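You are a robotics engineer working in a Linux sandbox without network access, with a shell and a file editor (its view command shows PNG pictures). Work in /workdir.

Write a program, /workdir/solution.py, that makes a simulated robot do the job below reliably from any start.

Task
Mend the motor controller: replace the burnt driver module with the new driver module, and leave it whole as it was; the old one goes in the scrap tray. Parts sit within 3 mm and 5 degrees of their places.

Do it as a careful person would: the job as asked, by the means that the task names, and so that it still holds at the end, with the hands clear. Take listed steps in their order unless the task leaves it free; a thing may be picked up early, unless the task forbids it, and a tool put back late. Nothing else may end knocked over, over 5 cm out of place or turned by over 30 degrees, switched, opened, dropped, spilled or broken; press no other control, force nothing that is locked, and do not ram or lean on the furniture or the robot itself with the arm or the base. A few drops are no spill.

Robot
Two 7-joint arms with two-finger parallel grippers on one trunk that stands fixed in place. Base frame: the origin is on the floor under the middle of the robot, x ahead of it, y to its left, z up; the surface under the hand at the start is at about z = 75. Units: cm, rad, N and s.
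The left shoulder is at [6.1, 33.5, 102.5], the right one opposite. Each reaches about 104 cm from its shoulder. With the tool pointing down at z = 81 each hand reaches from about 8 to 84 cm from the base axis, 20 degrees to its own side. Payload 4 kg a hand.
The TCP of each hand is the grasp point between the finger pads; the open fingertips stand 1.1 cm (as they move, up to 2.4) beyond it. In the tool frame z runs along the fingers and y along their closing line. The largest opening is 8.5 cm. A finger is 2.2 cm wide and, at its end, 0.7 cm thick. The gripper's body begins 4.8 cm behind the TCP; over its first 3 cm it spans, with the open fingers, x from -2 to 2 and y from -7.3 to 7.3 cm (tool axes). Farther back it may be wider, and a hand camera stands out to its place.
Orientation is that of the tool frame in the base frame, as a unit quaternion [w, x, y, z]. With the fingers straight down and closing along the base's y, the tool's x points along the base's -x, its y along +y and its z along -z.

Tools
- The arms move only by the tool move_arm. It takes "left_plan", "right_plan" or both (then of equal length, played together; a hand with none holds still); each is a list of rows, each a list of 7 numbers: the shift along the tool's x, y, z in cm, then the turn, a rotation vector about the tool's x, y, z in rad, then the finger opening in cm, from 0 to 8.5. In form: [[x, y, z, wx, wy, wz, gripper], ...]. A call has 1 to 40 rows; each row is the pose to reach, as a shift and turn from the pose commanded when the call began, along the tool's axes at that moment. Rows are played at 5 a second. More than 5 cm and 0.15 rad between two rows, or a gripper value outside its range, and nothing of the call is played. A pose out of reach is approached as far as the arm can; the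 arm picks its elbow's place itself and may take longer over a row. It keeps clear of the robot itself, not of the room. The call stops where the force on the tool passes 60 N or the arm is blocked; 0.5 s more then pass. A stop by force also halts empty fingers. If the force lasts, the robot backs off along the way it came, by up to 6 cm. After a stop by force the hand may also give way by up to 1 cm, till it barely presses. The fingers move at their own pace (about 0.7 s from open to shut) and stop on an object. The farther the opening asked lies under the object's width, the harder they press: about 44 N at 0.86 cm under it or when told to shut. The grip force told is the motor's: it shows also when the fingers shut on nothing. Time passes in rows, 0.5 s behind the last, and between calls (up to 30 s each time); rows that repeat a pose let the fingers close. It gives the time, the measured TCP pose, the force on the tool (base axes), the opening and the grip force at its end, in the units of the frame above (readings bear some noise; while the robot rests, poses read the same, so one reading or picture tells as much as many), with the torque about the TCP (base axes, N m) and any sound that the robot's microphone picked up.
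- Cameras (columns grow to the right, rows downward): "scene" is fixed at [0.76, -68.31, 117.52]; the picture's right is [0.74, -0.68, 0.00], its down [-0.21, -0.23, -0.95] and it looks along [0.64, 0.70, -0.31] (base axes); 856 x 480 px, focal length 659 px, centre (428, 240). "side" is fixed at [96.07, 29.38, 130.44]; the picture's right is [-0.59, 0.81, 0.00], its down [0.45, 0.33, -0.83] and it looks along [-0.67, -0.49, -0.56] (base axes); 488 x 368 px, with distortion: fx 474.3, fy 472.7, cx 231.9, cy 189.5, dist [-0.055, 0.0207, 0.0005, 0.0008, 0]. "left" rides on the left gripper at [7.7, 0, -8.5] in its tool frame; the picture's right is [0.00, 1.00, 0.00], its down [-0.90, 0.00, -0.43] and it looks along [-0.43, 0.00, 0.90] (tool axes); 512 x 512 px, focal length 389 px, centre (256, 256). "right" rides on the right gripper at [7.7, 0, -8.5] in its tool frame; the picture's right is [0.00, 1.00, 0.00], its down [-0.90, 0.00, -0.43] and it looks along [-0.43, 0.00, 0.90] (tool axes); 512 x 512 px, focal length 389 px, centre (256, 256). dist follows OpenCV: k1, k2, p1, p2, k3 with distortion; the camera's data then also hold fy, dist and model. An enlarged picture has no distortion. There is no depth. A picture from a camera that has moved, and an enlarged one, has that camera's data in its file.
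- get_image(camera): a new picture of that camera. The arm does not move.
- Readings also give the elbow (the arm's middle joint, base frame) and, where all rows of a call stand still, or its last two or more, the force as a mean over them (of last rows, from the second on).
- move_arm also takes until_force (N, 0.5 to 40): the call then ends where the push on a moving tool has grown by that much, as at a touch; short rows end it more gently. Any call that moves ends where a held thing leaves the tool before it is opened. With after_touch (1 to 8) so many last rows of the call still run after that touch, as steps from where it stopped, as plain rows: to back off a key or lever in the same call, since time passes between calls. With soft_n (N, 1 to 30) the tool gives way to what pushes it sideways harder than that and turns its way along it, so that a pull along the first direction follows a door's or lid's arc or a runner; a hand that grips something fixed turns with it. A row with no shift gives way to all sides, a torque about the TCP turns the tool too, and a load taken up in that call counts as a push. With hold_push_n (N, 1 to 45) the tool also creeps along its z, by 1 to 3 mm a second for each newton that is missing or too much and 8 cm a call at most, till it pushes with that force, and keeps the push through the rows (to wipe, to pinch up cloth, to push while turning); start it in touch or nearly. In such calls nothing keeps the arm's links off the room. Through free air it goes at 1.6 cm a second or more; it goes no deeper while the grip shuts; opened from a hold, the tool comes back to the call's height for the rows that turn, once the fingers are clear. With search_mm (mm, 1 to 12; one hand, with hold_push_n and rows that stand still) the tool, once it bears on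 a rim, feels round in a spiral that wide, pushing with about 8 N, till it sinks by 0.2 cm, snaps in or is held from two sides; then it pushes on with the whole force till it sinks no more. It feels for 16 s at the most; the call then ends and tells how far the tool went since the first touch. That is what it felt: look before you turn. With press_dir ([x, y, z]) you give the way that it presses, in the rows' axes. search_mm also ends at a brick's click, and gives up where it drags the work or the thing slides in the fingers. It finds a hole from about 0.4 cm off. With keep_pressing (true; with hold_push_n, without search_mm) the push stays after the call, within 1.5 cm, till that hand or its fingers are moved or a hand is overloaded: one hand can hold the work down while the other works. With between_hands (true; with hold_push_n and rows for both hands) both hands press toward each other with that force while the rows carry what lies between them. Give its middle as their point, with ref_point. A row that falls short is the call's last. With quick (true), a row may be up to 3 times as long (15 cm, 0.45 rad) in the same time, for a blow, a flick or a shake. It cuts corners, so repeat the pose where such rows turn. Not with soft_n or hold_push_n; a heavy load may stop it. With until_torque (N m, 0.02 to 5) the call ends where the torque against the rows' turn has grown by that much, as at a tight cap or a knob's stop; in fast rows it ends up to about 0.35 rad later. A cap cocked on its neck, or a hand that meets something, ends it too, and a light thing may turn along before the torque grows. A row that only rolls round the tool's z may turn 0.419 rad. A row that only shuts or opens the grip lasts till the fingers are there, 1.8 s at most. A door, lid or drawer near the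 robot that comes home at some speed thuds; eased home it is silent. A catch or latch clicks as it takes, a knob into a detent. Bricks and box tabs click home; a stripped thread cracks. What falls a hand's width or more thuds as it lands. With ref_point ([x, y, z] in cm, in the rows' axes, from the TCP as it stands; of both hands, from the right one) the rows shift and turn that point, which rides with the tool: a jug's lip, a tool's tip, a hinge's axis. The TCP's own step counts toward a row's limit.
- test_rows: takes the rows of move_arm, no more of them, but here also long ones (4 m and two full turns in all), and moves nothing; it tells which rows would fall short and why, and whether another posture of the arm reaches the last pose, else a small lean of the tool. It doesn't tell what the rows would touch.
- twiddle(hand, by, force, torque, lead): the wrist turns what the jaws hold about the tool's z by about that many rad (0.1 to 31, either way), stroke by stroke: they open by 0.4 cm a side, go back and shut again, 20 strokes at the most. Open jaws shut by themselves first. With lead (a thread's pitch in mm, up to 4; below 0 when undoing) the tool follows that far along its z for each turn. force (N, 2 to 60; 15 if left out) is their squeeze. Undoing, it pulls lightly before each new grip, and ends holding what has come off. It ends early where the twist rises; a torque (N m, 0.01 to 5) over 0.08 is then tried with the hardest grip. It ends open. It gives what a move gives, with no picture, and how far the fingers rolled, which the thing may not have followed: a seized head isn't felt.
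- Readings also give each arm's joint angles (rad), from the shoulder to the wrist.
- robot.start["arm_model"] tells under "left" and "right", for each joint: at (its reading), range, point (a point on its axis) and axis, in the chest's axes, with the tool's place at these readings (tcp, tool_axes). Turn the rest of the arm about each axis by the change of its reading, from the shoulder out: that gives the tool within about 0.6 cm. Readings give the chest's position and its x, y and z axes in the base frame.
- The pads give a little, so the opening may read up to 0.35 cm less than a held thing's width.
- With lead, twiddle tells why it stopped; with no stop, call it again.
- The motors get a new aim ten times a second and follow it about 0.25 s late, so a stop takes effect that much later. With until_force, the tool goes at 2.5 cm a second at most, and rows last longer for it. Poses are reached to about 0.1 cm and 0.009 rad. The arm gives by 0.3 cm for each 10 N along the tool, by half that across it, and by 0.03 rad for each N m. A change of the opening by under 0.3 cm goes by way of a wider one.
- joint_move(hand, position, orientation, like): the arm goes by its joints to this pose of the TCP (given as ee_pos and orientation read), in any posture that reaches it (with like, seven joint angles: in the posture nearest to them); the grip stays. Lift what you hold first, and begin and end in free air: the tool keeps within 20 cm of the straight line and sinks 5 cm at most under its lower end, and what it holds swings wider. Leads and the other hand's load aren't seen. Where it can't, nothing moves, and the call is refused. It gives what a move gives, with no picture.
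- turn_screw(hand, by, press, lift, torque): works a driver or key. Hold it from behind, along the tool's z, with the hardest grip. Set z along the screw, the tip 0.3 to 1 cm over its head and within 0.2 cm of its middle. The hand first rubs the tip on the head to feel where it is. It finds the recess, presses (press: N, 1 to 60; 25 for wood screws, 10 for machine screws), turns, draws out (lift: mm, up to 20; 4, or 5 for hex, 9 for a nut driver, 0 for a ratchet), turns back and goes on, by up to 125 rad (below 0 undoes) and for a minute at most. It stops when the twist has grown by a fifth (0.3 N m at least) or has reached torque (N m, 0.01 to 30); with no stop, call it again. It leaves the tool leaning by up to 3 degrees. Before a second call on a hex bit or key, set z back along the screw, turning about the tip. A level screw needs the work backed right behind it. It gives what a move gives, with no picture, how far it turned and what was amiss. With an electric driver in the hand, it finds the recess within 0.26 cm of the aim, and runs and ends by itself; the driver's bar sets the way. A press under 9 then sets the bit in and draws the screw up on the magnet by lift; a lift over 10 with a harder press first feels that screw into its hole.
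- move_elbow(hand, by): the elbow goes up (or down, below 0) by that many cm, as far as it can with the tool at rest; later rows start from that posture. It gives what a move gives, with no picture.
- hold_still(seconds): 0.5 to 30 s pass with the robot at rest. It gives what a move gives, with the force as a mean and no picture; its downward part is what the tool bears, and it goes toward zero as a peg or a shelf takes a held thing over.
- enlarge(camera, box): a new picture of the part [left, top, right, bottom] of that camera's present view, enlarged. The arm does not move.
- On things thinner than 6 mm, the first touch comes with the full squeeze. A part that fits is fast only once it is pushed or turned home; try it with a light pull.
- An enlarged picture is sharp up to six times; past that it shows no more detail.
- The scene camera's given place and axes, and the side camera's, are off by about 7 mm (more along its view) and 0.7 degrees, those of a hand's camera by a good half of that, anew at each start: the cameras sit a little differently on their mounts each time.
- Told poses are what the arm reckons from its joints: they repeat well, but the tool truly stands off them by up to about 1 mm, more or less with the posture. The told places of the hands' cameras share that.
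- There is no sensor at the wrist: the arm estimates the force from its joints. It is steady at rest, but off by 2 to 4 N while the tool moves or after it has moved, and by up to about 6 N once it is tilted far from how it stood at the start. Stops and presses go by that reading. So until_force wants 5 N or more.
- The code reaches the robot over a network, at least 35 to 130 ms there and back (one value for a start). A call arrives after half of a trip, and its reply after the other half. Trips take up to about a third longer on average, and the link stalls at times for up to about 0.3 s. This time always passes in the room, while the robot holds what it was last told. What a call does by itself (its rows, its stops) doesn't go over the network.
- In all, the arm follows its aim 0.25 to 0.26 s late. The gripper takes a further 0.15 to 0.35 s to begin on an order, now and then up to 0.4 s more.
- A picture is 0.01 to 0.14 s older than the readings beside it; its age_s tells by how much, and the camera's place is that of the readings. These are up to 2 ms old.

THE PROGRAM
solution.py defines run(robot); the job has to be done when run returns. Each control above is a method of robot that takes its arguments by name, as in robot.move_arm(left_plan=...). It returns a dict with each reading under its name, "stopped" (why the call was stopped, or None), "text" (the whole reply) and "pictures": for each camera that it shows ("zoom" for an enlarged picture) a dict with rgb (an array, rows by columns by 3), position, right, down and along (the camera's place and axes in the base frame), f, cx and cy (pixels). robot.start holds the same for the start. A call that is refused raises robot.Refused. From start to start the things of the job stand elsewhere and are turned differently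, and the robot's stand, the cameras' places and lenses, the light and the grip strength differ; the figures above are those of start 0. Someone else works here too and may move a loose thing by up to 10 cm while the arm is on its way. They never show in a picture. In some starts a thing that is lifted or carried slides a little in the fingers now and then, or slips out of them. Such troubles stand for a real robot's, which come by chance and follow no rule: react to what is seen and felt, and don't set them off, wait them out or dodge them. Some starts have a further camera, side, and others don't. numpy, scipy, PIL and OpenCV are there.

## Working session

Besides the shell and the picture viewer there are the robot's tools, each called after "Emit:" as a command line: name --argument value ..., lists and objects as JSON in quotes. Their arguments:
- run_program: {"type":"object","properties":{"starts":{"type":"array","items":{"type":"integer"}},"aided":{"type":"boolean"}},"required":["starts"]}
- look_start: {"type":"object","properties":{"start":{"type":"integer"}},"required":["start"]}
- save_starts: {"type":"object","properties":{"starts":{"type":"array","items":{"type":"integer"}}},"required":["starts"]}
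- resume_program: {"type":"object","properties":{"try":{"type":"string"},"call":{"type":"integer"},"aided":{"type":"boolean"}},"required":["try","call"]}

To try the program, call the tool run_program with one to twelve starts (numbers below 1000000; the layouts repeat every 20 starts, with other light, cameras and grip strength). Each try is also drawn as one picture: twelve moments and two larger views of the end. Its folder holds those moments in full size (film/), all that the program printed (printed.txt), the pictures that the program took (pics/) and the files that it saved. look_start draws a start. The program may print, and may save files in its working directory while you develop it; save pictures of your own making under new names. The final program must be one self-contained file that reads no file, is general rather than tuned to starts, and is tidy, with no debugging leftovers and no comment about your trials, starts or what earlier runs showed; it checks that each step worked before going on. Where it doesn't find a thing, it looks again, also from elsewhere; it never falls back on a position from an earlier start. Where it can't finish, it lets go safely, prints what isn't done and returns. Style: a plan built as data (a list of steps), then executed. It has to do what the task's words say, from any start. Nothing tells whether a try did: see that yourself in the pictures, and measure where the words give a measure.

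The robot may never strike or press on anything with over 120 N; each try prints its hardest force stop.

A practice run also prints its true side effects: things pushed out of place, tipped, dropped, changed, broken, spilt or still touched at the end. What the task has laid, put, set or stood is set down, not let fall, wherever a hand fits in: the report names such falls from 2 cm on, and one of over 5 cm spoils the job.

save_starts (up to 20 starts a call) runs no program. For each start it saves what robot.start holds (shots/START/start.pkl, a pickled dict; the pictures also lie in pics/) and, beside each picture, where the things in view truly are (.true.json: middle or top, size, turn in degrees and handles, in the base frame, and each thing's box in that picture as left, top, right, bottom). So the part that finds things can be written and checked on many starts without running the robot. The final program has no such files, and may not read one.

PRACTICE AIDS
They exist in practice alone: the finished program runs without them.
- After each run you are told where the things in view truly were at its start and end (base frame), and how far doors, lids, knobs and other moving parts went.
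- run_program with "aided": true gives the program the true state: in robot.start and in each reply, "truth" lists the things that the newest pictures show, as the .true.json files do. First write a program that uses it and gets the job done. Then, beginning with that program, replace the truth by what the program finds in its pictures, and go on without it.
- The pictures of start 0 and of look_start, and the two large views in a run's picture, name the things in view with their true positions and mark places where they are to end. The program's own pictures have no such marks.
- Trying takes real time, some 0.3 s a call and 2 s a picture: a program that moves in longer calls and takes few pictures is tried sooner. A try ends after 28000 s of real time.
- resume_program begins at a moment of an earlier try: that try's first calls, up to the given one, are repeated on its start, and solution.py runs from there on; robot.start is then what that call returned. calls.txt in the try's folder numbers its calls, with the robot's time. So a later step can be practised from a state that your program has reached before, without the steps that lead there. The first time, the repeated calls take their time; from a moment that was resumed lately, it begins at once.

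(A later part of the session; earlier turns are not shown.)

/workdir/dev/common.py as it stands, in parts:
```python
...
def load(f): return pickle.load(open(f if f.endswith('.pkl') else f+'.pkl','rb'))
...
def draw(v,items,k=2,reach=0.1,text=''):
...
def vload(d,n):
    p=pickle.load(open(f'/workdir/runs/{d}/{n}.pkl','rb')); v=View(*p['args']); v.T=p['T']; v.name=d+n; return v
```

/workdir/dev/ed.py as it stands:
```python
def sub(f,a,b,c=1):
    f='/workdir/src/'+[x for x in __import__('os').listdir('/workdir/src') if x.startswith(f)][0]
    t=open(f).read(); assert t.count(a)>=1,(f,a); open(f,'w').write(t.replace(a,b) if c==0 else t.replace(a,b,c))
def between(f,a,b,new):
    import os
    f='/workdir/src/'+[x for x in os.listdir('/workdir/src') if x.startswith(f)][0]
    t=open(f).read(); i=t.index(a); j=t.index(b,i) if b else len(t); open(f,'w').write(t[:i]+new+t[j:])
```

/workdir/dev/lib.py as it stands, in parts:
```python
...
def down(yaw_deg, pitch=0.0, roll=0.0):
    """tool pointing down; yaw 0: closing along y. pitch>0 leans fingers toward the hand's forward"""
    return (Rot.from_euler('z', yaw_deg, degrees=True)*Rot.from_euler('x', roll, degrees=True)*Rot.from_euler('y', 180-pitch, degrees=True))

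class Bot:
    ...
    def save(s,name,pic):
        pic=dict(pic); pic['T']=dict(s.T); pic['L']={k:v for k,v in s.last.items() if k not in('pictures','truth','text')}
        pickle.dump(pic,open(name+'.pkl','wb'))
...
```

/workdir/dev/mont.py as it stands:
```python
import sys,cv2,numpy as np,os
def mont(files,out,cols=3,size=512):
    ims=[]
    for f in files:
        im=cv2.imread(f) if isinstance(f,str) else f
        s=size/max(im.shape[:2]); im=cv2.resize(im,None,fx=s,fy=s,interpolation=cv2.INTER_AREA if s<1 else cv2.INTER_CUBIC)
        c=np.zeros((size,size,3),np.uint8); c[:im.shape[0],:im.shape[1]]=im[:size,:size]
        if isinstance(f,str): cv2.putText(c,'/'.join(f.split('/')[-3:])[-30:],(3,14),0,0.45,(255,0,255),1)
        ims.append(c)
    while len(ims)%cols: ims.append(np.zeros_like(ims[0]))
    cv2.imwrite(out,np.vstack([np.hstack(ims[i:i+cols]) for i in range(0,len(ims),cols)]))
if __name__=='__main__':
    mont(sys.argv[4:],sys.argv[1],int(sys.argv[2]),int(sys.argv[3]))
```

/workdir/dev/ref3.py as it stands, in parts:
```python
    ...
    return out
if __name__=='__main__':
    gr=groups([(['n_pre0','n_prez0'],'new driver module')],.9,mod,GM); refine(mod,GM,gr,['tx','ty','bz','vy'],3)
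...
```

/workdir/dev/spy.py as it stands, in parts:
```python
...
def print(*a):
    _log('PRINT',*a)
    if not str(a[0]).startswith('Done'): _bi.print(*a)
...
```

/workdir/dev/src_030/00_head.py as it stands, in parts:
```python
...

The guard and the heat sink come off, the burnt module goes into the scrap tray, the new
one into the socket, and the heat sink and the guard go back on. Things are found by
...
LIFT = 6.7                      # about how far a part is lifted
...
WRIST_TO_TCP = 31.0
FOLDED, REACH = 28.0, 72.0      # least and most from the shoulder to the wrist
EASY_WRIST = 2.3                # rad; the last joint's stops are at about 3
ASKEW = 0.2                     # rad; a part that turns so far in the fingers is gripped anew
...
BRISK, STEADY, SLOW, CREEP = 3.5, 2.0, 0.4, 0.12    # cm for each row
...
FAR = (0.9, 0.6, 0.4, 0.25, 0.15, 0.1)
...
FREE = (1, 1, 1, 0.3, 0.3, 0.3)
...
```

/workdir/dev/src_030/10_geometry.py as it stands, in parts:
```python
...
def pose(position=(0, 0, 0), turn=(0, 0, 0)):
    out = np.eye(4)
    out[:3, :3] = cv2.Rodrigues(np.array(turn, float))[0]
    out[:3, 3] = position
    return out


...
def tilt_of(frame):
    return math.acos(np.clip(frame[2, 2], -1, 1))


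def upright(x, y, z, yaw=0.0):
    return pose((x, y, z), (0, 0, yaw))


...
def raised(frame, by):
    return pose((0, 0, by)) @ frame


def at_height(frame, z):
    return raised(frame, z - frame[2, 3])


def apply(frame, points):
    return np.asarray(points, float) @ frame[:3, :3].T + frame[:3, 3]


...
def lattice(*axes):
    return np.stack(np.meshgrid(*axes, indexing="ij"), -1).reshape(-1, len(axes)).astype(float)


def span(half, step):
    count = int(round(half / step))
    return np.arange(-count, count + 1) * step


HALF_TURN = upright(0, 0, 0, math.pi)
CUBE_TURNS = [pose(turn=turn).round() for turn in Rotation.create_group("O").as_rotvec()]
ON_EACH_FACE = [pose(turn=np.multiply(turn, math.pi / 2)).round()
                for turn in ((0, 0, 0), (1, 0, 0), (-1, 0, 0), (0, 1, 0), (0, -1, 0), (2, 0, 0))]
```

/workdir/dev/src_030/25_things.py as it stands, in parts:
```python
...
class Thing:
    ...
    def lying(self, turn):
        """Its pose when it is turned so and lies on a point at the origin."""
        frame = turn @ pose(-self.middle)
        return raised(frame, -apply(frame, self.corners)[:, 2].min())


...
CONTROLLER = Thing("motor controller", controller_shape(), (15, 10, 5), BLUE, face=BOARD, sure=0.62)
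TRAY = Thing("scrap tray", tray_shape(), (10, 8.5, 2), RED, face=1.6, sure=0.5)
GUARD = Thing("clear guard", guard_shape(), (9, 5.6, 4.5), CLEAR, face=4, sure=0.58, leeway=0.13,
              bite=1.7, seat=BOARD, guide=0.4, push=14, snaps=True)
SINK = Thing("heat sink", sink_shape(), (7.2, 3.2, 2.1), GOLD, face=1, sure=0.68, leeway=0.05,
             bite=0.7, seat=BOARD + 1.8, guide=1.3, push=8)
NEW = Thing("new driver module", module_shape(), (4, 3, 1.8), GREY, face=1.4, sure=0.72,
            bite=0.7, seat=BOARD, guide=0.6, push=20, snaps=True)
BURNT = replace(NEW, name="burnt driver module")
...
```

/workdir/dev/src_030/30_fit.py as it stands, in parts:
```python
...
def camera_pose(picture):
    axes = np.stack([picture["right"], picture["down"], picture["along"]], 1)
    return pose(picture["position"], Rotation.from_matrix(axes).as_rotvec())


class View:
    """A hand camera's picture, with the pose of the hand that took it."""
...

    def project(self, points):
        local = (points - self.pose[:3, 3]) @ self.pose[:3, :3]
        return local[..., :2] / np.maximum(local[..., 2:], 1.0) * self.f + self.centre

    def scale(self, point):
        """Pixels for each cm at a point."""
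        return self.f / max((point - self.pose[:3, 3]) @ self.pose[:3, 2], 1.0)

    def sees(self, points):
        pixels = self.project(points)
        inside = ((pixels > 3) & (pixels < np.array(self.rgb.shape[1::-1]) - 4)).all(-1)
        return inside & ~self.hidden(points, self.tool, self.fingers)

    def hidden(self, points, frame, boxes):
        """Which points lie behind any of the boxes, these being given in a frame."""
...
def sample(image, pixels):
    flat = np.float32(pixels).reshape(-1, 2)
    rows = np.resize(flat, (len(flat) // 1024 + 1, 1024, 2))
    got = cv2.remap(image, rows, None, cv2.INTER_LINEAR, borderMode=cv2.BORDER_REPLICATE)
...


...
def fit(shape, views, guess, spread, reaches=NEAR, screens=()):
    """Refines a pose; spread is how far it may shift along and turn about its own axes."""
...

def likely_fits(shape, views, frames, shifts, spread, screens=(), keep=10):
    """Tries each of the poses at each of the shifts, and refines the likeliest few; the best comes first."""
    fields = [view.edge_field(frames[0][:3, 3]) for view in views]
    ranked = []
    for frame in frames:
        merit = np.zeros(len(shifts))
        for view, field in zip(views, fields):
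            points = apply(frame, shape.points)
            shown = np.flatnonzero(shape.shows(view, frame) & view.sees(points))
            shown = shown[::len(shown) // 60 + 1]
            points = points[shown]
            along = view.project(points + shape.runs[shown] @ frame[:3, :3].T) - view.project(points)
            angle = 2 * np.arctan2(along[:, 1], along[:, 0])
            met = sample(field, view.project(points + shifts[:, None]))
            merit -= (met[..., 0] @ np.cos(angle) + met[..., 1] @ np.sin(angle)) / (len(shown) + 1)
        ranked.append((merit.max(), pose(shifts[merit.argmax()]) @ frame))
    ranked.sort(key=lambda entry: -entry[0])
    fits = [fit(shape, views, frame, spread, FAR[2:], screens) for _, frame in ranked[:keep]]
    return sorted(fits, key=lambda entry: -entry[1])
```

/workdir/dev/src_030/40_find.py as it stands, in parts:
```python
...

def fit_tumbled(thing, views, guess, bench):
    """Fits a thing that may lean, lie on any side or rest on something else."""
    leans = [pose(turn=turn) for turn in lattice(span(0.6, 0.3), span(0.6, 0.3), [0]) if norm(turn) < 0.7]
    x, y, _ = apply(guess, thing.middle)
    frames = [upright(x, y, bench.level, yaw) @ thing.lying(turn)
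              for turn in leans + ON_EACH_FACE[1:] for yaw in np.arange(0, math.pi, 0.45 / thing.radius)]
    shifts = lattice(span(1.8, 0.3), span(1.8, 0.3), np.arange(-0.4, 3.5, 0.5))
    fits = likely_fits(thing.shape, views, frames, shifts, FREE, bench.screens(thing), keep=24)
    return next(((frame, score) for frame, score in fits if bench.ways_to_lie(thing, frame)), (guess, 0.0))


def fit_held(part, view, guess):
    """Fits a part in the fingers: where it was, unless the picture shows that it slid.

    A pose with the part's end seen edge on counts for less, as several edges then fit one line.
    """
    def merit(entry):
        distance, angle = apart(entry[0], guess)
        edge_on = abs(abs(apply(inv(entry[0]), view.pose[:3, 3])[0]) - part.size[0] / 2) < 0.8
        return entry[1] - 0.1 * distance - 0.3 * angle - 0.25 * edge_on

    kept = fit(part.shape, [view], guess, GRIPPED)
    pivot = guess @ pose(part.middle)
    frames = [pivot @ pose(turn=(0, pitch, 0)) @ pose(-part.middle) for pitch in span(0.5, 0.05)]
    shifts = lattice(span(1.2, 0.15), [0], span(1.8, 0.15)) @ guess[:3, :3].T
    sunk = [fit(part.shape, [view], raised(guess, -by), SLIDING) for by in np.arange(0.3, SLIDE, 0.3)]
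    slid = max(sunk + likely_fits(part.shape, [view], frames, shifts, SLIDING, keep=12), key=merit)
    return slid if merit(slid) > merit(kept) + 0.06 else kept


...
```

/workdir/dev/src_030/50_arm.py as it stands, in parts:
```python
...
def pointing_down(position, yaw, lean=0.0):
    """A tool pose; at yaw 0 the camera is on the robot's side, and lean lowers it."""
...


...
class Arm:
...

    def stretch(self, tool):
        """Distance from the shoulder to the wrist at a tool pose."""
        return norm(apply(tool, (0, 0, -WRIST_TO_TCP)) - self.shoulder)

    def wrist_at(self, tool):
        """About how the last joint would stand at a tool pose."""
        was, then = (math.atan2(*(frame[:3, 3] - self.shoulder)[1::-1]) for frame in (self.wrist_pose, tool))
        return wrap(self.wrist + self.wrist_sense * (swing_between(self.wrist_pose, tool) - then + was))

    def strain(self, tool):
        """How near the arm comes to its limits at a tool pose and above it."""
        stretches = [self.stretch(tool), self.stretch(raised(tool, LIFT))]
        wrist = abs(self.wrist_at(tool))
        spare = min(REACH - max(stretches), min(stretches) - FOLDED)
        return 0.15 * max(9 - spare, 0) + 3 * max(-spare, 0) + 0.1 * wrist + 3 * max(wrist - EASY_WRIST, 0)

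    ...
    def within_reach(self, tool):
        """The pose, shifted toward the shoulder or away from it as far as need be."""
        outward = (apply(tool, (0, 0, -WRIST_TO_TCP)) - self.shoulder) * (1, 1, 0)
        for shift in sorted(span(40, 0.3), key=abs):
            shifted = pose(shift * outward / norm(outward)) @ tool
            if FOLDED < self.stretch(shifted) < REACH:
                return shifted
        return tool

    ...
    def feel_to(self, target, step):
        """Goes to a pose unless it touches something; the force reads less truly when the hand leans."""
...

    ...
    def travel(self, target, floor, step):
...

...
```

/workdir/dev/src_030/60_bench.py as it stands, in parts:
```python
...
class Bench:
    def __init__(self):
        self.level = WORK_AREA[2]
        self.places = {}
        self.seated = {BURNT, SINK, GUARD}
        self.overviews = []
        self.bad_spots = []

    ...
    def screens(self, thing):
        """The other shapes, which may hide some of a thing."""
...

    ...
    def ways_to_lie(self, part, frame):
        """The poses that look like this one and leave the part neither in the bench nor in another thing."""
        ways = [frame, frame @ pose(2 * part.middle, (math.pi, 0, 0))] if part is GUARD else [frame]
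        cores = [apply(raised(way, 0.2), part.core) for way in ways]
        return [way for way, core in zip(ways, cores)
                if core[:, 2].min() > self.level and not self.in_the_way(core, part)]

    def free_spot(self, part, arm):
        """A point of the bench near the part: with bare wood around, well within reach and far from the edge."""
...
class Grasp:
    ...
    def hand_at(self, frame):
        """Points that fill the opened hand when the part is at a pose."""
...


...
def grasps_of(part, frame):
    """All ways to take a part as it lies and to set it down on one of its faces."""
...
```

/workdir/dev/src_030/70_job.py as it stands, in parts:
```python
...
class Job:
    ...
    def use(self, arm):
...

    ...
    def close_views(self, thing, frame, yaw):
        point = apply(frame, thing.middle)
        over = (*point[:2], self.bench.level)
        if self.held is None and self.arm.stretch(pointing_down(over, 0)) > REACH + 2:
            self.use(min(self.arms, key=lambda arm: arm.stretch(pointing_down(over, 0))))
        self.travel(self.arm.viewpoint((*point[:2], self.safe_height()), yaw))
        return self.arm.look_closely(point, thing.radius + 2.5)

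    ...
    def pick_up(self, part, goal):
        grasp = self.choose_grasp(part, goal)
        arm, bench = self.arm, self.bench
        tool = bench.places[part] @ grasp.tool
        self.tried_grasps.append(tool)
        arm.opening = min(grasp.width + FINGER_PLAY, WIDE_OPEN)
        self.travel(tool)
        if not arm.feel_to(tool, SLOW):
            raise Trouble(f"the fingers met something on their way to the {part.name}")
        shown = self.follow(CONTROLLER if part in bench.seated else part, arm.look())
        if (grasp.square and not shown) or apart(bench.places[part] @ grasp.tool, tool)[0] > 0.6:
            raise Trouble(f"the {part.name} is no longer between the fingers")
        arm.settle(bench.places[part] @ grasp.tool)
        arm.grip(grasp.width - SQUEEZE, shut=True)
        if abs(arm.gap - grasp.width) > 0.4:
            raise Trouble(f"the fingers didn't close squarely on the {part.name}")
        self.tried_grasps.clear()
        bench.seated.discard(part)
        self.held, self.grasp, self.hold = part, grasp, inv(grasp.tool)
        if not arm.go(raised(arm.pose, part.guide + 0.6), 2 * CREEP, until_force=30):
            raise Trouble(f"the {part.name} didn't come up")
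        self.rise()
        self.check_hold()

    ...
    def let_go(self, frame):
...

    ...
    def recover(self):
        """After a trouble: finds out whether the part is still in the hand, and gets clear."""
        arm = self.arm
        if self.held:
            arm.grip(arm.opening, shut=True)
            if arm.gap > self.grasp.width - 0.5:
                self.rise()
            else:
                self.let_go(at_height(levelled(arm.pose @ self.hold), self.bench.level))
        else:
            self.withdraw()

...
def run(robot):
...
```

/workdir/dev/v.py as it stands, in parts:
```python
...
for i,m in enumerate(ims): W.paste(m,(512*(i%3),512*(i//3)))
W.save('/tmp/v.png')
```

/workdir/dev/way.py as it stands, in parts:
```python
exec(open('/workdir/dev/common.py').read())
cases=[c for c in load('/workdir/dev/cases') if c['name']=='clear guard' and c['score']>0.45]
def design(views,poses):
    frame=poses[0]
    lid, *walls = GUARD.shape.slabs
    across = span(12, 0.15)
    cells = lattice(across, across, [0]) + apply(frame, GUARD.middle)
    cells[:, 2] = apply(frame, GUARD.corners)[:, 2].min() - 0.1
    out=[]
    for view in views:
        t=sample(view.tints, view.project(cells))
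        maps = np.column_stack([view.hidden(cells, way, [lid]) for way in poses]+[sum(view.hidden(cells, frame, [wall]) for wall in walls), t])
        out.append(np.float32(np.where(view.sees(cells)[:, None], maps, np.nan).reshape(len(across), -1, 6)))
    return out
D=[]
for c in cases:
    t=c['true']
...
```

```bash
cd /workdir && cat runs/030_start303/pics/129_zoom.json | tr -d ' \n' | cut -c1-600; echo; cat > dev/t303.py <<'E'
exec(open('/workdir/dev/common.py').read())
from PIL import Image
ref=pickle.load(open('/workdir/runs/031_start303/v189.pkl','rb'))['args']; MOUNT=ref[1]; LENS=inv(ref[2])@camera_pose(ref[0])
def pv(n):
    f=glob.glob('/workdir/runs/030_start303/pics/%03d_*.png'%n)[0]; j=json.load(open(f[:-3]+'json')); j['rgb']=np.array(Image.open(f).convert('RGB'))
    v=View(j,MOUNT,camera_pose(j)@inv(LENS),8.5); v.name=str(n); return v
def b303():
    b=Bench(); b.seated=set(); b.level=74.96; b.places[CONTROLLER]=upright(56.48,8.52,74.95,-math.pi/2); b.places[TRAY]=upright(54.6,22.9,75,np.radians(10))
    b.places[SINK]=upright(45,10,75,-math.pi/2); b.places[NEW]=upright(43.9,2.3,75,0); b.places[GUARD]=upright(47,-13,75,-math.pi/2); return b
E
cat > /tmp/a.py <<'E'
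exec(open('/workdir/dev/t303.py').read())
b=b303(); ims=[]
def sphere(n):
    k=np.arange(n)+.5; t=np.arccos(1-2*k/n); a=k*2.399963
    return [pose(turn=(x*math.cos(y),x*math.sin(y),0)) for x,y in zip(t,a)]
for ns in ((128,129,131,132),(208,209,212,213)):
    V=[pv(n) for n in ns]; G=upright(*V[0].tool[:2,3],75); t=time.time()
    f,s=fit_tumbled(BURNT,V,G,b); print('old',s,apply(f,BURNT.middle),f[2,:3],time.time()-t); t=time.time()
    ims+=[draw(V[k],[(BURNT.shape,f)]) for k in (1,)]
    c=apply(f,BURNT.middle)
    frames=[upright(*c,yaw)@turn@pose(-BURNT.middle) for turn in sphere(140) for yaw in np.arange(0,math.pi,.25)]
    fits=likely_fits(BURNT.shape,V,frames,lattice(*[span(.9,.3)]*3),FREE,b.screens(BURNT),keep=24)
    for f,s in fits[:3]: print('new',s,apply(f,BURNT.middle),f[2,:3],len(b.ways_to_lie(BURNT,f)),time.time()-t)
    ims+=[draw(V[k],[(BURNT.shape,fits[0][0])]) for k in (1,3)]
    np.save('/tmp/f%d.npy'%ns[0],fits[0][0])
mont(ims,'/tmp/v.png',3,400)
E
python /tmp/a.py
```

```text
{"position":[57.88,6.35,95.51],"right":[-1.0,-0.0029,0.0007],"down":[-0.0023,0.9042,0.4271],"along":[-0.0018,0.4271,-0.9042],"f":1082.3,"cx":264.3,"cy":350.6,"age_s":0.124}

old 0.860951789412271 [57.661 12.415 78.995] [0.576 0.494 0.651] 6.783495187759399
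new 0.8566981552415528 [57.661 12.415 78.996] [0.576 0.493 0.652] 1 8.62439775466919
new 0.8566913805974129 [57.661 12.415 78.997] [0.576 0.494 0.652] 1 8.624938011169434
new 0.7319913865823091 [58.092 12.593 79.38 ] [ 0.577 -0.493 -0.651] 1 8.625335216522217
old 0.4400524728971151 [56.291 13.706 79.303] [-0.327  0.254  0.91 ] 6.2181196212768555
new 0.5827092191696416 [57.106 12.577 79.434] [-0.802  0.532  0.273] 1 8.401265144348145
new 0.49132239200642064 [56.077 14.67  80.036] [-0.003 -0.968 -0.251] 1 8.40180253982544
new 0.48682866526547364 [55.397 13.758 79.106] [0.191 0.249 0.95 ] 1 8.402219772338867
```

View /tmp/v.png

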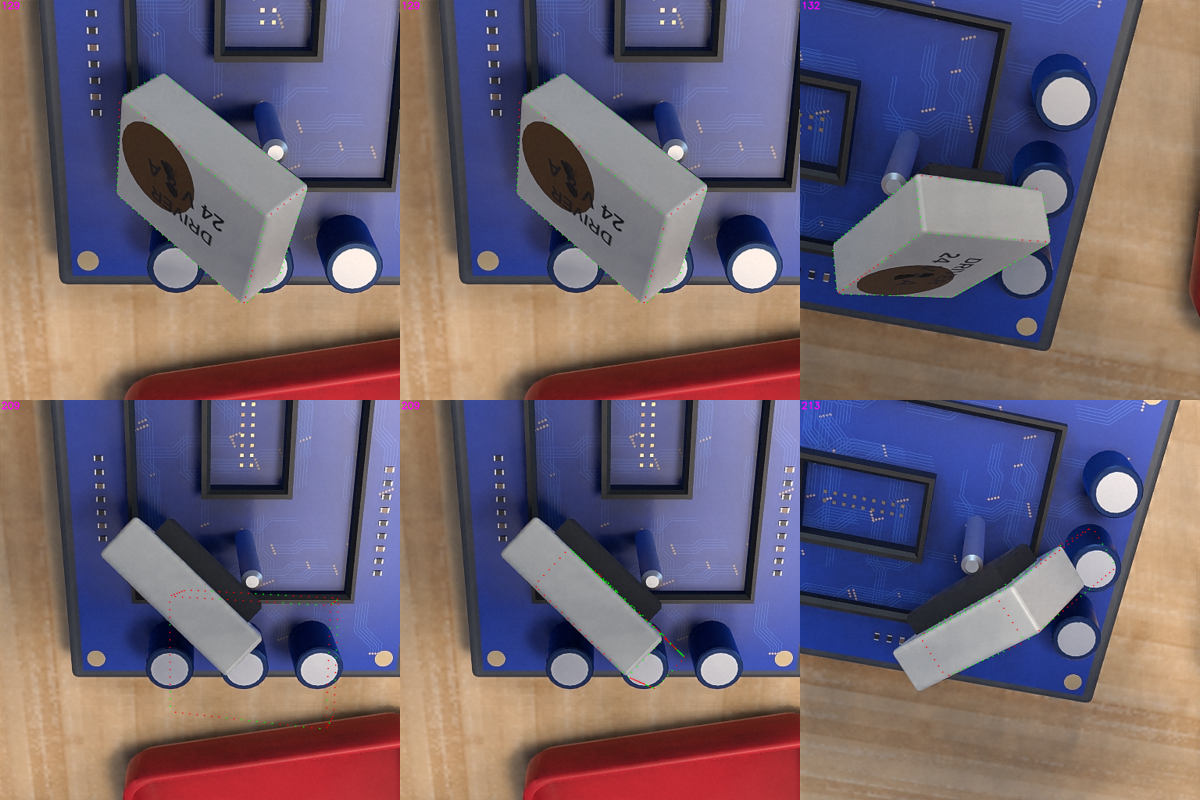

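```bash
cd /workdir && cat > /tmp/a.py <<'E'
exec(open('/workdir/dev/t303.py').read())
b=b303(); ims=[]
def sphere(n):
    k=np.arange(n)+.5; t=np.arccos(1-2*k/n); a=k*2.399963
    return [pose(turn=(x*math.cos(y),x*math.sin(y),0)) for x,y in zip(t,a)]
V=[pv(n) for n in (208,209,212,213)]; G=upright(*V[0].tool[:2,3],75); t=time.time()
frames=[upright(*G[:3,3],yaw)@BURNT.lying(turn) for turn in sphere(140) for yaw in np.arange(0,math.pi,.25)]
fits=likely_fits(BURNT.shape,V,frames,lattice(span(1.8, 0.3), span(1.8, 0.3), np.arange(-0.4, 3.5, 0.5)),FREE,b.screens(BURNT),keep=24)
for f,s in fits[:3]: print('new',s,apply(f,BURNT.middle),f[2,:3],len(b.ways_to_lie(BURNT,f)),time.time()-t)
np.save('/tmp/f208.npy',fits[0][0])
for n in (128,208):
    f=np.load('/tmp/f%d.npy'%n); seen=set(); print(n)
    for g in grasps_of(BURNT,f):
        T=f@g.tool; key=(g.width,*T[:3,2].round(2))
        if key in seen: continue
        seen.add(key); P=g.hand_at(f); L=apply(inv(b.places[CONTROLLER]),P)
        print('  ',g.width,'z',T[:3,2],'roll %.2f'%T[2,1],'in part',g.tool[:3,2].round(2),[int(((L>lo)&(L<hi)).all(1).sum()) for lo,hi in CONTROLLER.shape.solids])
E
python /tmp/a.py
```

```text
new 0.8117078221084316 [57.82  11.966 79.187] [0.332 0.909 0.252] 1 26.3351411819458
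new 0.7409996731214387 [57.427 12.406 79.062] [-0.906  0.335  0.259] 1 26.33581018447876
new 0.6071414948780725 [58.338 12.466 79.389] [ 0.742  0.576 -0.342] 1 26.33629012107849
128
   3.0 z [-0.254 -0.457 -0.853] roll -0.49 in part [-0.5  -0.   -0.87] [0, 0, 0, 0, 0, 0, 0, 3, 24]
   3.0 z [-0.495 -0.386 -0.779] roll -0.49 in part [-0.26 -0.   -0.97] [0, 0, 0, 0, 0, 0, 0, 2, 36]
   3.0 z [-0.701 -0.289 -0.652] roll -0.49 in part [-0. -0. -1.] [0, 0, 0, 0, 0, 0, 0, 1, 37]
   3.0 z [-0.86  -0.172 -0.481] roll -0.49 in part [ 0.26  0.   -0.97] [0, 0, 0, 0, 0, 0, 0, 0, 39]
   3.0 z [ 0.003 -0.496 -0.868] roll 0.49 in part [-0.71 -0.   -0.71] [0, 0, 0, 0, 0, 0, 0, 0, 17]
   1.8 z [ 0.706 -0.413 -0.576] roll 0.65 in part [-1. -0. -0.] [0, 5, 0, 0, 7, 0, 0, 0, 0]
   1.8 z [ 0.708 -0.176 -0.684] roll 0.65 in part [-0.97 -0.26 -0.  ] [0, 6, 0, 0, 5, 0, 0, 0, 0]
   1.8 z [ 0.663  0.074 -0.745] roll 0.65 in part [-0.87 -0.5   0.  ] [0, 4, 0, 0, 8, 0, 0, 0, 0]
   1.8 z [ 0.572  0.318 -0.756] roll 0.65 in part [-0.71 -0.71  0.  ] [0, 5, 0, 0, 8, 0, 0, 0, 0]
   4.0 z [-0.261  0.604 -0.753] roll -0.58 in part [-0.   -0.87 -0.5 ] [0, 0, 0, 0, 0, 0, 0, 0, 0]
   4.0 z [-0.082  0.76  -0.645] roll -0.58 in part [-0.   -0.97 -0.26] [0, 3, 0, 0, 0, 0, 0, 0, 0]
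   4.0 z [ 0.103  0.864 -0.493] roll -0.58 in part [ 0. -1.  0.] [0, 4, 0, 0, 0, 0, 0, 0, 0]
   4.0 z [-0.423  0.407 -0.81 ] roll 0.58 in part [ 0.   -0.71 -0.71] [0, 2, 0, 0, 0, 0, 0, 0, 0]
   1.8 z [ 0.442  0.541 -0.715] roll 0.65 in part [-0.5  -0.87  0.  ] [0, 5, 0, 0, 8, 0, 0, 0, 0]
   1.8 z [ 0.282  0.727 -0.626] roll 0.65 in part [-0.26 -0.97  0.  ] [0, 6, 0, 0, 13, 0, 0, 0, 0]
   1.8 z [ 0.103  0.864 -0.493] roll 0.65 in part [ 0. -1.  0.] [1, 7, 0, 1, 11, 0, 0, 0, 0]
   3.0 z [ 0.26  -0.502 -0.825] roll 0.49 in part [-0.87  0.   -0.5 ] [0, 0, 0, 0, 0, 0, 0, 0, 15]
   3.0 z [ 0.5   -0.474 -0.725] roll 0.49 in part [-0.97 -0.   -0.26] [0, 0, 0, 0, 0, 0, 0, 25, 23]
   3.0 z [ 0.706 -0.413 -0.576] roll 0.49 in part [-1. -0. -0.] [0, 0, 0, 0, 0, 0, 0, 27, 14]
   4.0 z [-0.556  0.182 -0.811] roll 0.58 in part [-0.   -0.5  -0.87] [0, 0, 0, 0, 0, 0, 0, 0, 0]
   4.0 z [-0.65  -0.055 -0.758] roll 0.58 in part [-0.   -0.26 -0.97] [0, 0, 0, 0, 0, 0, 0, 0, 0]
   4.0 z [-0.701 -0.289 -0.652] roll 0.58 in part [-0. -0. -1.] [0, 0, 0, 0, 0, 0, 0, 0, 0]
   4.0 z [-0.704 -0.502 -0.502] roll 0.58 in part [-0.    0.26 -0.97] [0, 0, 0, 0, 0, 0, 0, 0, 0]
208
   1.8 z [ 0.457 -0.143 -0.878] roll 0.25 in part [-0.71 -0.71  0.  ] [0, 0, 0, 0, 7, 0, 0, 0, 0]
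   4.0 z [-0.407  0.018 -0.913] roll -0.33 in part [ 0.   -0.87 -0.5 ] [0, 0, 0, 0, 0, 0, 0, 0, 0]
   4.0 z [-0.247  0.222 -0.943] roll -0.33 in part [ 0.   -0.97 -0.26] [0, 0, 0, 0, 0, 0, 0, 0, 0]
   4.0 z [-0.07   0.411 -0.909] roll -0.33 in part [ 0. -1.  0.] [0, 0, 0, 0, 0, 0, 0, 0, 0]
   4.0 z [ 0.112  0.571 -0.813] roll -0.33 in part [ 0.   -0.97  0.26] [0, 0, 0, 0, 0, 0, 0, 0, 0]
   4.0 z [ 0.287  0.693 -0.662] roll -0.33 in part [ 0.   -0.87  0.5 ] [0, 0, 0, 0, 0, 0, 0, 0, 0]
   4.0 z [ 0.442  0.767 -0.465] roll -0.33 in part [-0.   -0.71  0.71] [0, 0, 0, 0, 0, 0, 0, 0, 0]
   4.0 z [-0.54  -0.187 -0.821] roll 0.33 in part [ 0.   -0.71 -0.71] [0, 0, 0, 0, 0, 0, 0, 0, 0]
   1.8 z [ 0.586 -0.326 -0.742] roll -0.25 in part [-0.87 -0.5  -0.  ] [0, 0, 0, 0, 9, 0, 0, 0, 0]
   1.8 z [ 0.674 -0.486 -0.556] roll -0.25 in part [-0.97 -0.26 -0.  ] [0, 0, 0, 0, 11, 0, 0, 0, 0]
   1.8 z [ 0.298  0.049 -0.953] roll 0.25 in part [-0.5  -0.87  0.  ] [0, 0, 0, 0, 4, 0, 0, 0, 0]
   1.8 z [ 0.118  0.238 -0.964] roll 0.25 in part [-0.26 -0.97  0.  ] [0, 0, 0, 0, 6, 0, 0, 0, 0]
   1.8 z [-0.07   0.411 -0.909] roll 0.25 in part [ 0. -1.  0.] [0, 0, 0, 0, 4, 0, 0, 0, 0]
   1.8 z [-0.253  0.556 -0.792] roll 0.25 in part [ 0.26 -0.97  0.  ] [0, 0, 0, 0, 4, 0, 0, 0, 0]
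   1.8 z [-0.419  0.662 -0.621] roll 0.25 in part [ 0.5  -0.87  0.  ] [0, 0, 0, 0, 4, 0, 0, 0, 0]
   4.0 z [-0.636 -0.379 -0.672] roll 0.33 in part [ 0.   -0.5  -0.87] [0, 0, 0, 0, 0, 0, 0, 0, 0]
   4.0 z [-0.688 -0.545 -0.478] roll 0.33 in part [ 0.   -0.26 -0.97] [0, 0, 0, 0, 0, 0, 0, 0, 0]
```

```bash
cd /workdir && cat dev/ed.py && cat > /tmp/e.py <<'E'
exec(open('/workdir/dev/ed.py').read())
sub('30','''    def project(self, points):
        local = (points - self.pose[:3, 3]) @ self.pose[:3, :3]
        return local[..., :2] / np.maximum(local[..., 2:], 1.0) * self.f + self.centre
''','''    def project(self, points):
        local = (points - self.pose[:3, 3]) @ self.pose[:3, :3]
        return local[..., :2] / np.maximum(local[..., 2:], 1.0) * self.f + self.centre

    def project_shifted(self, points, shifts):
        """The points' pixels, for each of many shifts."""
        axes = self.pose[:3, :3] @ [[self.f, 0, 0], [0, self.f, 0], [*self.centre, 1]]
        x, y, depth = map(np.add.outer, np.float32(shifts @ axes).T, np.float32((points - self.pose[:3, 3]) @ axes).T)
        return np.dstack([x / depth, y / depth])
''')
sub('30','view.project(points + shifts[:, None])','view.project_shifted(points, shifts)')
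E
python /tmp/e.py; cat > /tmp/a.py <<'E'
exec(open('/workdir/dev/t303.py').read())
import cProfile,pstats
b=b303()
def sphere(n):
    k=np.arange(n)+.5; t=np.arccos(1-2*k/n); a=k*2.399963
    return [pose(turn=(x*math.cos(y),x*math.sin(y),0)) for x,y in zip(t,a)]
V=[pv(n) for n in (208,209,212,213)]; G=upright(*V[0].tool[:2,3],75); t=time.time()
frames=[upright(*G[:3,3],yaw)@BURNT.lying(turn) for turn in sphere(140) for yaw in np.arange(0,math.pi,.25)]
cProfile.run('fits=likely_fits(BURNT.shape,V,frames,lattice(span(1.8, 0.3), span(1.8, 0.3), np.arange(-0.4, 3.5, 0.5)),FREE,b.screens(BURNT),keep=24)','/tmp/p')
print(fits[0][1],time.time()-t); pstats.Stats('/tmp/p').sort_stats('tottime').print_stats(8)
E
python /tmp/a.py | cut -c1-150 | grep -v '^$'
```

```text
def sub(f,a,b,c=1):
    f='/workdir/src/'+[x for x in __import__('os').listdir('/workdir/src') if x.startswith(f)][0]
    t=open(f).read(); assert t.count(a)>=1,(f,a); open(f,'w').write(t.replace(a,b) if c==0 else t.replace(a,b,c))
def between(f,a,b,new):
    import os
    f='/workdir/src/'+[x for x in os.listdir('/workdir/src') if x.startswith(f)][0]
    t=open(f).read(); i=t.index(a); j=t.index(b,i) if b else len(t); open(f,'w').write(t[:i]+new+t[j:])
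0.8117078221084316 12.399124383926392
Wed Dec 23 21:05:32 2026    /tmp/p
         1495049 function calls in 12.212 seconds
   Ordered by: internal time
   List reduced from 146 to 8 due to restriction <8>
   ncalls  tottime  percall  cumtime  percall filename:lineno(function)
     7664    3.954    0.001    3.954    0.001 {remap}
     7280    1.601    0.000    2.060    0.000 /workdir/src/30_fit.py:35(project_shifted)
   149532    1.488    0.000    1.488    0.000 {method 'reduce' of 'numpy.ufunc' objects}
    17248    1.216    0.000    3.160    0.000 /workdir/src/30_fit.py:50(hidden)
        1    1.080    1.080   12.211   12.211 /workdir/src/30_fit.py:185(likely_fits)
    52608    0.295    0.000    0.310    0.000 /workdir/src/10_geometry.py:40(apply)
```

```bash
cd /workdir && cat > dev/tumb2.py <<'E'
exec(open('/workdir/dev/common.py').read())
cv2.setNumThreads(1)
P={p.name:p for p in (GUARD,SINK,NEW,BURNT)}
def sphere(n):
    k=np.arange(n)+.5; t=np.arccos(1-2*k/n); a=k*2.399963
    return [pose(turn=(x*math.cos(y),x*math.sin(y),0)) for x,y in zip(t,a)]
def bench_of(v,c):
    b=Bench(); b.seated=set(); T=v.T; m=c['ctrl']; b.places[CONTROLLER]=upright(*m[:3],np.radians(m[3])); b.level=m[2]
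    for n,p in P.items():
        if T[n]['tilt']<3: b.places[p]=upright(*T[n]['centre'],np.radians(T[n]['yaw']))@pose(-p.middle)
    t=T['scrap tray']; b.places[TRAY]=upright(*t['centre'][:2],75,np.radians(t['yaw']+90))
    return b
def chosen():
    from collections import Counter
    n=Counter(); out=[]
    for c in load('/workdir/dev/cases'):
        if c['kind']!='tumbled' or len(c['vs'])!=4: continue
        tool=pickle.load(open(f"/workdir/runs/{c['d']}/{c['vs'][0]}.pkl",'rb'))['args'][2]
        c['off']=abs(tool[:2,3]-c['true']['centre'][:2]).max(); near=c['off']<2.3
        k=(c['d'],c['name'],near,*np.round(c['true']['centre'])) ; n[k]+=1
        if n[k]<=1: out.append(c)
    return out
if __name__=='__main__':
    C=chosen(); part=int(sys.argv[1]); print(len(C),sum(c['off']<2.3 for c in C),flush=True); R=[]
    for c in C[part::2]:
        V=[vload(c['d'],n) for n in c['vs']]; p=P[c['name']]; b=bench_of(V[0],c); x,y=V[0].tool[:2,3]
        t=time.time(); A=fit_tumbled(p,V,upright(x,y,75),b); t1=time.time()
        frames=[upright(x,y,b.level,yaw)@p.lying(turn) for turn in sphere(140) for yaw in np.arange(0,math.pi,.2)]
        fits=likely_fits(p.shape,V,frames,lattice(span(1.8, 0.3), span(1.8, 0.3), np.arange(-0.4, 3.5, 0.5)),FREE,b.screens(p),keep=24)
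        B=next(((f,s) for f,s in fits if b.ways_to_lie(p,f)),(fits[0][0],0))
        R.append((c,A,B,t1-t,time.time()-t1)); pickle.dump(R,open(f'/tmp/tumb{part}.pkl','wb'))
E
export OMP_NUM_THREADS=1 OPENBLAS_NUM_THREADS=1; (python dev/tumb2.py 0 & python dev/tumb2.py 1; wait)
```

```text
149 80
149 80
Still running in the background as job /tmp/bash_jobs.1000/239a07fbf973 (pid 8730).
```

```bash
cd /workdir && cat > /tmp/e.py <<'E'
exec(open('/workdir/dev/ed.py').read())
# guard: which way up
sub('40','''        maps = np.column_stack([view.hidden(cells, way, [lid]) for way in poses]
                               + [sum(view.hidden(cells, frame, [wall]) for wall in walls),
                                  sample(view.tints, view.project(cells)) @ (1, 1, 0)])
        maps = np.where(view.sees(cells)[:, None], maps, np.nan).reshape(len(across), -1, 4)
''','''        red, yellow, light = sample(view.tints, view.project(cells)).T
        maps = np.column_stack([view.hidden(cells, way, [lid]) for way in poses]
                               + [sum(view.hidden(cells, frame, [wall]) for wall in walls), red + yellow])
        telling = view.sees(cells) & (light > -0.7)
        maps = np.where(telling[:, None], maps, np.nan).reshape(len(across), -1, 4)
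''')
sub('60','''        self.overviews = []
''','''        self.fallen = set()
        self.overviews = []
''')
sub('60','''        """The poses that look like this one and leave the part neither in the bench nor in another thing."""
        ways = [frame, frame @ pose(2 * part.middle, (math.pi, 0, 0))] if part is GUARD else [frame]
''','''        """The poses that look like this one and leave the part neither in the bench nor in another thing.

        Only a part that has fallen can be upside down.
        """
        ways = [frame, frame @ pose(2 * part.middle, (math.pi, 0, 0))] if part is GUARD else [frame]
        ways = [way for way in ways if part in self.fallen or way[2, 2] > -0.5]
''')
sub('70','''            else:
                self.let_go(at_height(''','''            else:
                self.bench.fallen.add(self.held)
                self.let_go(at_height(''')
# the other hand
sub('00','''EASY_WRIST =''','''HANDS_APART = 17.0              # least from the wrist to the other hand
EASY_WRIST =''')
sub('00','''SLIDE =''','''APPROACH = 4.0                  # the last of the way to a part, gone along the fingers
SLIDE =''')
between('50','    def stretch(self, tool):','    def wrist_at','''    def spare(self, tool):
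        """How far the wrist is from the bounds of its reach at a tool pose, with the other hand aside."""
        wrist = apply(tool, (0, 0, -WRIST_TO_TCP))
        stretch, to_other = norm(wrist - self.shoulder), norm(wrist[:2] - self.aside[:2, 3] * (1, -1))
        return min(REACH - stretch, stretch - FOLDED, to_other - HANDS_APART)

''')
sub('50','''        stretches = [self.stretch(tool), self.stretch(raised(tool, LIFT))]
        wrist = abs(self.wrist_at(tool))
        spare = min(REACH - max(stretches), min(stretches) - FOLDED)
''','''        spare, wrist = min(self.spare(tool), self.spare(raised(tool, LIFT))), abs(self.wrist_at(tool))
''')
sub('50','FOLDED < self.stretch(shifted) < REACH','self.spare(shifted) > 0')
sub('70','''        over = (*point[:2], self.bench.level)
        if self.held is None and self.arm.stretch(pointing_down(over, 0)) > REACH + 2:
            self.use(min(self.arms, key=lambda arm: arm.stretch(pointing_down(over, 0))))
''','''        down_there = pointing_down((*point[:2], self.bench.level), 0)
        if self.held is None and self.arm.spare(down_there) < -2:
            self.use(max(self.arms, key=lambda arm: arm.spare(down_there)))
''')
# approach along the fingers
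sub('70','''        self.travel(tool)
        if not arm.feel_to(tool, SLOW):
''','''        near = tool @ pose((0, 0, -APPROACH))
        self.travel(near)
        if not (arm.feel_to(near, SLOW) and arm.feel_to(tool, SLOW)):
''')
E
python /tmp/e.py; grep -n "stretch" src/*.py
```

```text
src/20_shapes.py:6:    """Edge samples: point, half of the stretch it stands for, way to the brighter side."""
src/20_shapes.py:122:    """The straight stretches of its rim, and its walls."""
src/50_arm.py:59:        stretch, to_other = norm(wrist - self.shoulder), norm(wrist[:2] - self.aside[:2, 3] * (1, -1))
src/50_arm.py:60:        return min(REACH - stretch, stretch - FOLDED, to_other - HANDS_APART)
```

```bash
cd /workdir && cat > /tmp/r.py <<'E'
exec(open('/workdir/dev/common.py').read())
P={p.name:p for p in (GUARD,SINK,NEW,BURNT)}
R=load('/tmp/tumb0')+load('/tmp/tumb1')
from collections import Counter
N=Counter()
for c,A,B,ta,tb in sorted(R,key=lambda r:r[0]['name']):
    p=P[c['name']]; t=c['true']
    def j(F):
        f,s=F; e=norm(apply(f,p.middle)-t['centre']); tl=np.degrees(tilt_of(f)); te=abs(tl-t['tilt'])
        if p is GUARD: te=min(te,abs(180-tl-t['tilt']))
        good=e<0.45 and te<8; acc=s>p.sure-p.leeway
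        return ('OK' if good and acc else 'weak' if good else 'FALSE' if acc else '-'),'%.2f e%.1f t%.0f'%(s,e,tl)
    a,b=j(A),j(B); m=j(max(A,B,key=lambda e:e[1])); near=c['off']<2.3
    N[p.name[:5],near,a[0],m[0]]+=1
    if a[0]!=m[0] or m[0]=='FALSE' or (near and m[0]!='OK'): print(c['d'],c['vs'][0],p.name[:5],'off %.1f'%c['off'],t['centre'][2],t['tilt'],'A',*a,'B',*b)
for k in sorted(N): print(*k,N[k],end=' | ')
print(np.mean([r[3:] for r in R],0))
E
python /tmp/r.py
```

```text
018_start19 v273 burnt off 0.1 76.3 180 A FALSE 0.88 e0.6 t1 B OK 0.88 e0.1 t179
017_start17 v544 clear off 4.4 79.5 5 A - 0.41 e2.6 t175 B FALSE 0.46 e2.6 t174
018_start19 v044 clear off 1.5 81.2 26 A - 0.34 e4.0 t17 B - 0.30 e3.9 t57
019_start23 v065 clear off 1.8 80.9 7 A - 0.44 e2.0 t2 B - 0.38 e1.4 t63
017_start17 v374 new d off 23.7 76.5 90 A FALSE 0.90 e26.9 t179 B FALSE 0.91 e26.9 t179
burnt False - - 9 | burnt True FALSE FALSE 1 | burnt True OK OK 11 | clear False - - 19 | clear False - FALSE 1 | clear True - - 2 | clear True OK OK 27 | heat  False - - 22 | heat  True OK OK 24 | new d False - - 17 | new d False FALSE FALSE 1 | new d True OK OK 15 | [ 6.154 16.213]
```

```bash
cd /workdir && sed -i "s/    if a\[0\]!=m\[0\] or m\[0\]=='FALSE' or (near and m\[0\]!='OK'):/    if a[0]=='OK' and b[0]!='OK':/" /tmp/r.py && python /tmp/r.py | head -20 | cut -c1-140
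```

```text
018_start22 v113 burnt off 1.7 76.5 90 A OK 0.82 e0.1 t89 B FALSE 0.79 e0.6 t91
013_start19 v063 clear off 0.1 79.5 90 A OK 0.74 e0.1 t90 B weak 0.44 e0.2 t94
017_start11 v383 clear off 2.0 79.3 4 A OK 0.55 e0.1 t177 B - 0.42 e2.3 t82
017_start12 v087 clear off 0.5 79.5 90 A OK 0.71 e0.1 t90 B - 0.39 e0.5 t84
017_start12 v471 clear off 0.3 79.5 90 A OK 0.74 e0.1 t90 B weak 0.43 e0.1 t87
017_start17 v051 clear off 0.3 79.2 0 A OK 0.64 e0.1 t180 B weak 0.37 e0.4 t175
017_start17 v564 clear off 1.0 79.5 0 A OK 0.65 e0.1 t0 B - 0.36 e0.8 t175
017_start5 v373 clear off 1.0 79.3 5 A OK 0.46 e0.1 t2 B - 0.41 e1.9 t29
018_start19 v492 clear off 0.1 79.5 90 A OK 0.71 e0.1 t90 B weak 0.41 e0.3 t87
013_start18 v417 clear off 0.1 79.5 90 A OK 0.71 e0.1 t90 B weak 0.40 e0.3 t85
013_start19 v040 clear off 0.1 77.9 172 A OK 0.73 e0.1 t173 B weak 0.44 e0.3 t177
017_start11 v425 clear off 0.1 79.5 90 A OK 0.75 e0.1 t90 B weak 0.34 e0.4 t96
018_start23 v053 clear off 2.1 79.1 29 A OK 0.64 e0.0 t29 B - 0.36 e2.8 t120
013_start19 v113 heat  off 0.2 79.1 13 A OK 0.88 e0.1 t12 B weak 0.51 e0.2 t16
017_start11 v305 heat  off 0.5 76.6 90 A OK 0.83 e0.1 t90 B - 0.49 e3.1 t86
017_start12 v148 heat  off 0.6 76.6 90 A OK 0.89 e0.1 t90 B - 0.57 e1.8 t112
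017_start12 v170 heat  off 0.9 76.6 90 A OK 0.82 e0.1 t90 B - 0.50 e2.6 t98
021_start113 v051 heat  off 0.2 80.1 13 A OK 0.92 e0.0 t12 B - 0.44 e1.8 t59
021_start118 v059 heat  off 0.5 80.2 15 A OK 0.84 e0.0 t15 B - 0.41 e0.6 t105
burnt False - - 9 | burnt True FALSE FALSE 1 | burnt True OK OK 11 | clear False - - 19 | clear False - FALSE 1 | clear True - - 2 | clear T
```

```bash
cd /workdir && cat > /tmp/e.py <<'E'
exec(open('/workdir/dev/ed.py').read())
sub('30','''def likely_fits(shape, views, frames, shifts, spread, screens=(), keep=10):
    """Tries each of the poses at each of the shifts, and refines the likeliest few; the best comes first."""
''','''def likeliest(shape, views, frames, shifts, keep):
    """Tries each of the poses at each of the shifts; gives the few whose edges run most like the pictures'."""
''')
sub('30','''    ranked.sort(key=lambda entry: -entry[0])
    fits = [fit(shape, views, frame, spread, FAR[2:], screens) for _, frame in ranked[:keep]]
    return sorted(fits, key=lambda entry: -entry[1])
''','''    return [frame for _, frame in sorted(ranked, key=lambda entry: -entry[0])[:keep]]


def likely_fits(shape, views, frames, shifts, spread, screens=(), keep=10):
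    """Refines the likeliest of the shifted poses; the best comes first."""
    fits = [fit(shape, views, frame, spread, FAR[2:], screens)
            for frame in likeliest(shape, views, frames, shifts, keep)]
    return sorted(fits, key=lambda entry: -entry[1])
''')
sub('10','''HALF_TURN = ''','''def all_tilts(count):
    """Turns that point the z axis evenly all ways."""
    steps = np.arange(count) + 0.5
    tilts, ways = np.arccos(1 - 2 * steps / count), steps * math.pi * (3 - math.sqrt(5))
    return [pose(turn=(tilt * math.cos(way), tilt * math.sin(way), 0)) for tilt, way in zip(tilts, ways)]


HALF_TURN = ''')
between('40','def fit_tumbled','def fit_held','''def fit_tumbled(thing, views, guess, bench):
    """Fits a thing that may lean, lie on any side or rest on something else."""
    x, y, _ = apply(guess, thing.middle)
    shifts = lattice(span(1.8, 0.3), span(1.8, 0.3), np.arange(-0.4, 3.5, 0.5))
    nudges = lattice(*[span(1, 0.5)] * 3)
    fits = []
    for turns, step, keep in ((ON_EACH_FACE, 0.08, 10), (all_tilts(140), 0.2, 24)):
        frames = [upright(x, y, bench.level, yaw) @ thing.lying(turn)
                  for turn in turns for yaw in np.arange(0, math.pi, step)]
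        for rough in likeliest(thing.shape, views, frames, shifts, keep):
            around = [rough @ pose(thing.middle, turn) @ pose(-thing.middle) for turn in 0.16 * nudges]
            fits += likely_fits(thing.shape, views, around, 0.4 * nudges, FREE, bench.screens(thing), keep=1)
    possible = [(frame, score) for frame, score in fits if bench.ways_to_lie(thing, frame)]
    return max(possible, key=lambda entry: entry[1], default=(guess, 0.0))


''')
E
python /tmp/e.py; cat > dev/tumb3.py <<'E'
src=open('/workdir/dev/tumb2.py').read(); exec(src[:src.index('if __name__')])
R=load('/tmp/tumb0')+load('/tmp/tumb1'); part=int(sys.argv[1]); O=[]
R=[r for r in R if (r[0]['off']<2.3)==(sys.argv[2]=='near')]
for c,A,*_ in R[part::2]:
    V=[vload(c['d'],n) for n in c['vs']]; p=P[c['name']]; b=bench_of(V[0],c); b.fallen={p}; x,y=V[0].tool[:2,3]
    t=time.time(); B=fit_tumbled(p,V,upright(x,y,75),b)
    O.append((c,A,B,0,time.time()-t)); pickle.dump(O,open(f'/tmp/tumbn{part}.pkl','wb'))
E
sed "s#/tmp/tumb\([01]\)#/tmp/tumbn\1#g; s/m=j(max(A,B,key=lambda e:e\[1\]))/m=b/; s/if a\[0\]=='OK' and b\[0\]!='OK':/if a[0]!=b[0] or (near and (b[0]!='OK' or abs(A[1]-B[1])>.05)):/" /tmp/r.py > /tmp/r2.py
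export OMP_NUM_THREADS=1 OPENBLAS_NUM_THREADS=1; (python dev/tumb3.py 0 near & python dev/tumb3.py 1 near; wait); python /tmp/r2.py
```

```text
Still running in the background as job /tmp/bash_jobs.1000/12771fe7ea2b (pid 9211).
```

```bash
J=/tmp/bash_jobs.1000/12771fe7ea2b; for i in $(seq 56); do [ -f $J/rc ] && break; sleep 10; done; cat $J/stdout $J/stderr | cut -c1-260
```

```text
018_start19 v273 burnt off 0.1 76.3 180 A FALSE 0.88 e0.6 t1 B OK 0.88 e0.1 t179
018_start19 v245 burnt off 0.8 75.9 180 A OK 0.92 e0.0 t180 B - 0.00 e0.8 t0
013_start18 v394 clear off 0.4 78.2 84 A OK 0.57 e0.1 t84 B OK 0.71 e0.1 t84
017_start11 v383 clear off 2.0 79.3 4 A OK 0.55 e0.1 t177 B OK 0.63 e0.1 t4
017_start17 v051 clear off 0.3 79.2 0 A OK 0.64 e0.1 t180 B OK 0.49 e0.2 t175
013_start17 v037 clear off 0.4 78.5 165 A OK 0.51 e0.2 t15 B OK 0.71 e0.1 t164
017_start12 v057 clear off 0.8 77.8 90 A OK 0.59 e0.2 t86 B OK 0.74 e0.1 t90
019_start23 v065 clear off 1.8 80.9 7 A - 0.44 e2.0 t2 B FALSE 0.49 e1.2 t179
017_start12 v043 clear off 0.8 78.3 29 A OK 0.69 e0.1 t30 B OK 0.75 e0.1 t29
017_start5 v373 clear off 1.0 79.3 5 A OK 0.46 e0.1 t2 B OK 0.64 e0.1 t4
018_start19 v044 clear off 1.5 81.2 26 A - 0.34 e4.0 t17 B - 0.36 e2.9 t74
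013_start19 v113 heat  off 0.2 79.1 13 A OK 0.88 e0.1 t12 B OK 0.64 e0.1 t16
021_start113 v051 heat  off 0.2 80.1 13 A OK 0.92 e0.0 t12 B - 0.40 e1.6 t99
021_start118 v059 heat  off 0.5 80.2 15 A OK 0.84 e0.0 t15 B - 0.43 e1.0 t88
017_start11 v167 new d off 0.2 75.9 180 A OK 0.73 e0.2 t172 B OK 0.93 e0.1 t180
burnt True FALSE OK 1 | burnt True OK - 1 | burnt True OK OK 10 | clear True - - 1 | clear True - FALSE 1 | clear True OK OK 27 | heat  True OK - 2 | heat  True OK OK 22 | new d True OK OK 15 | [ 0.    31.045]
```

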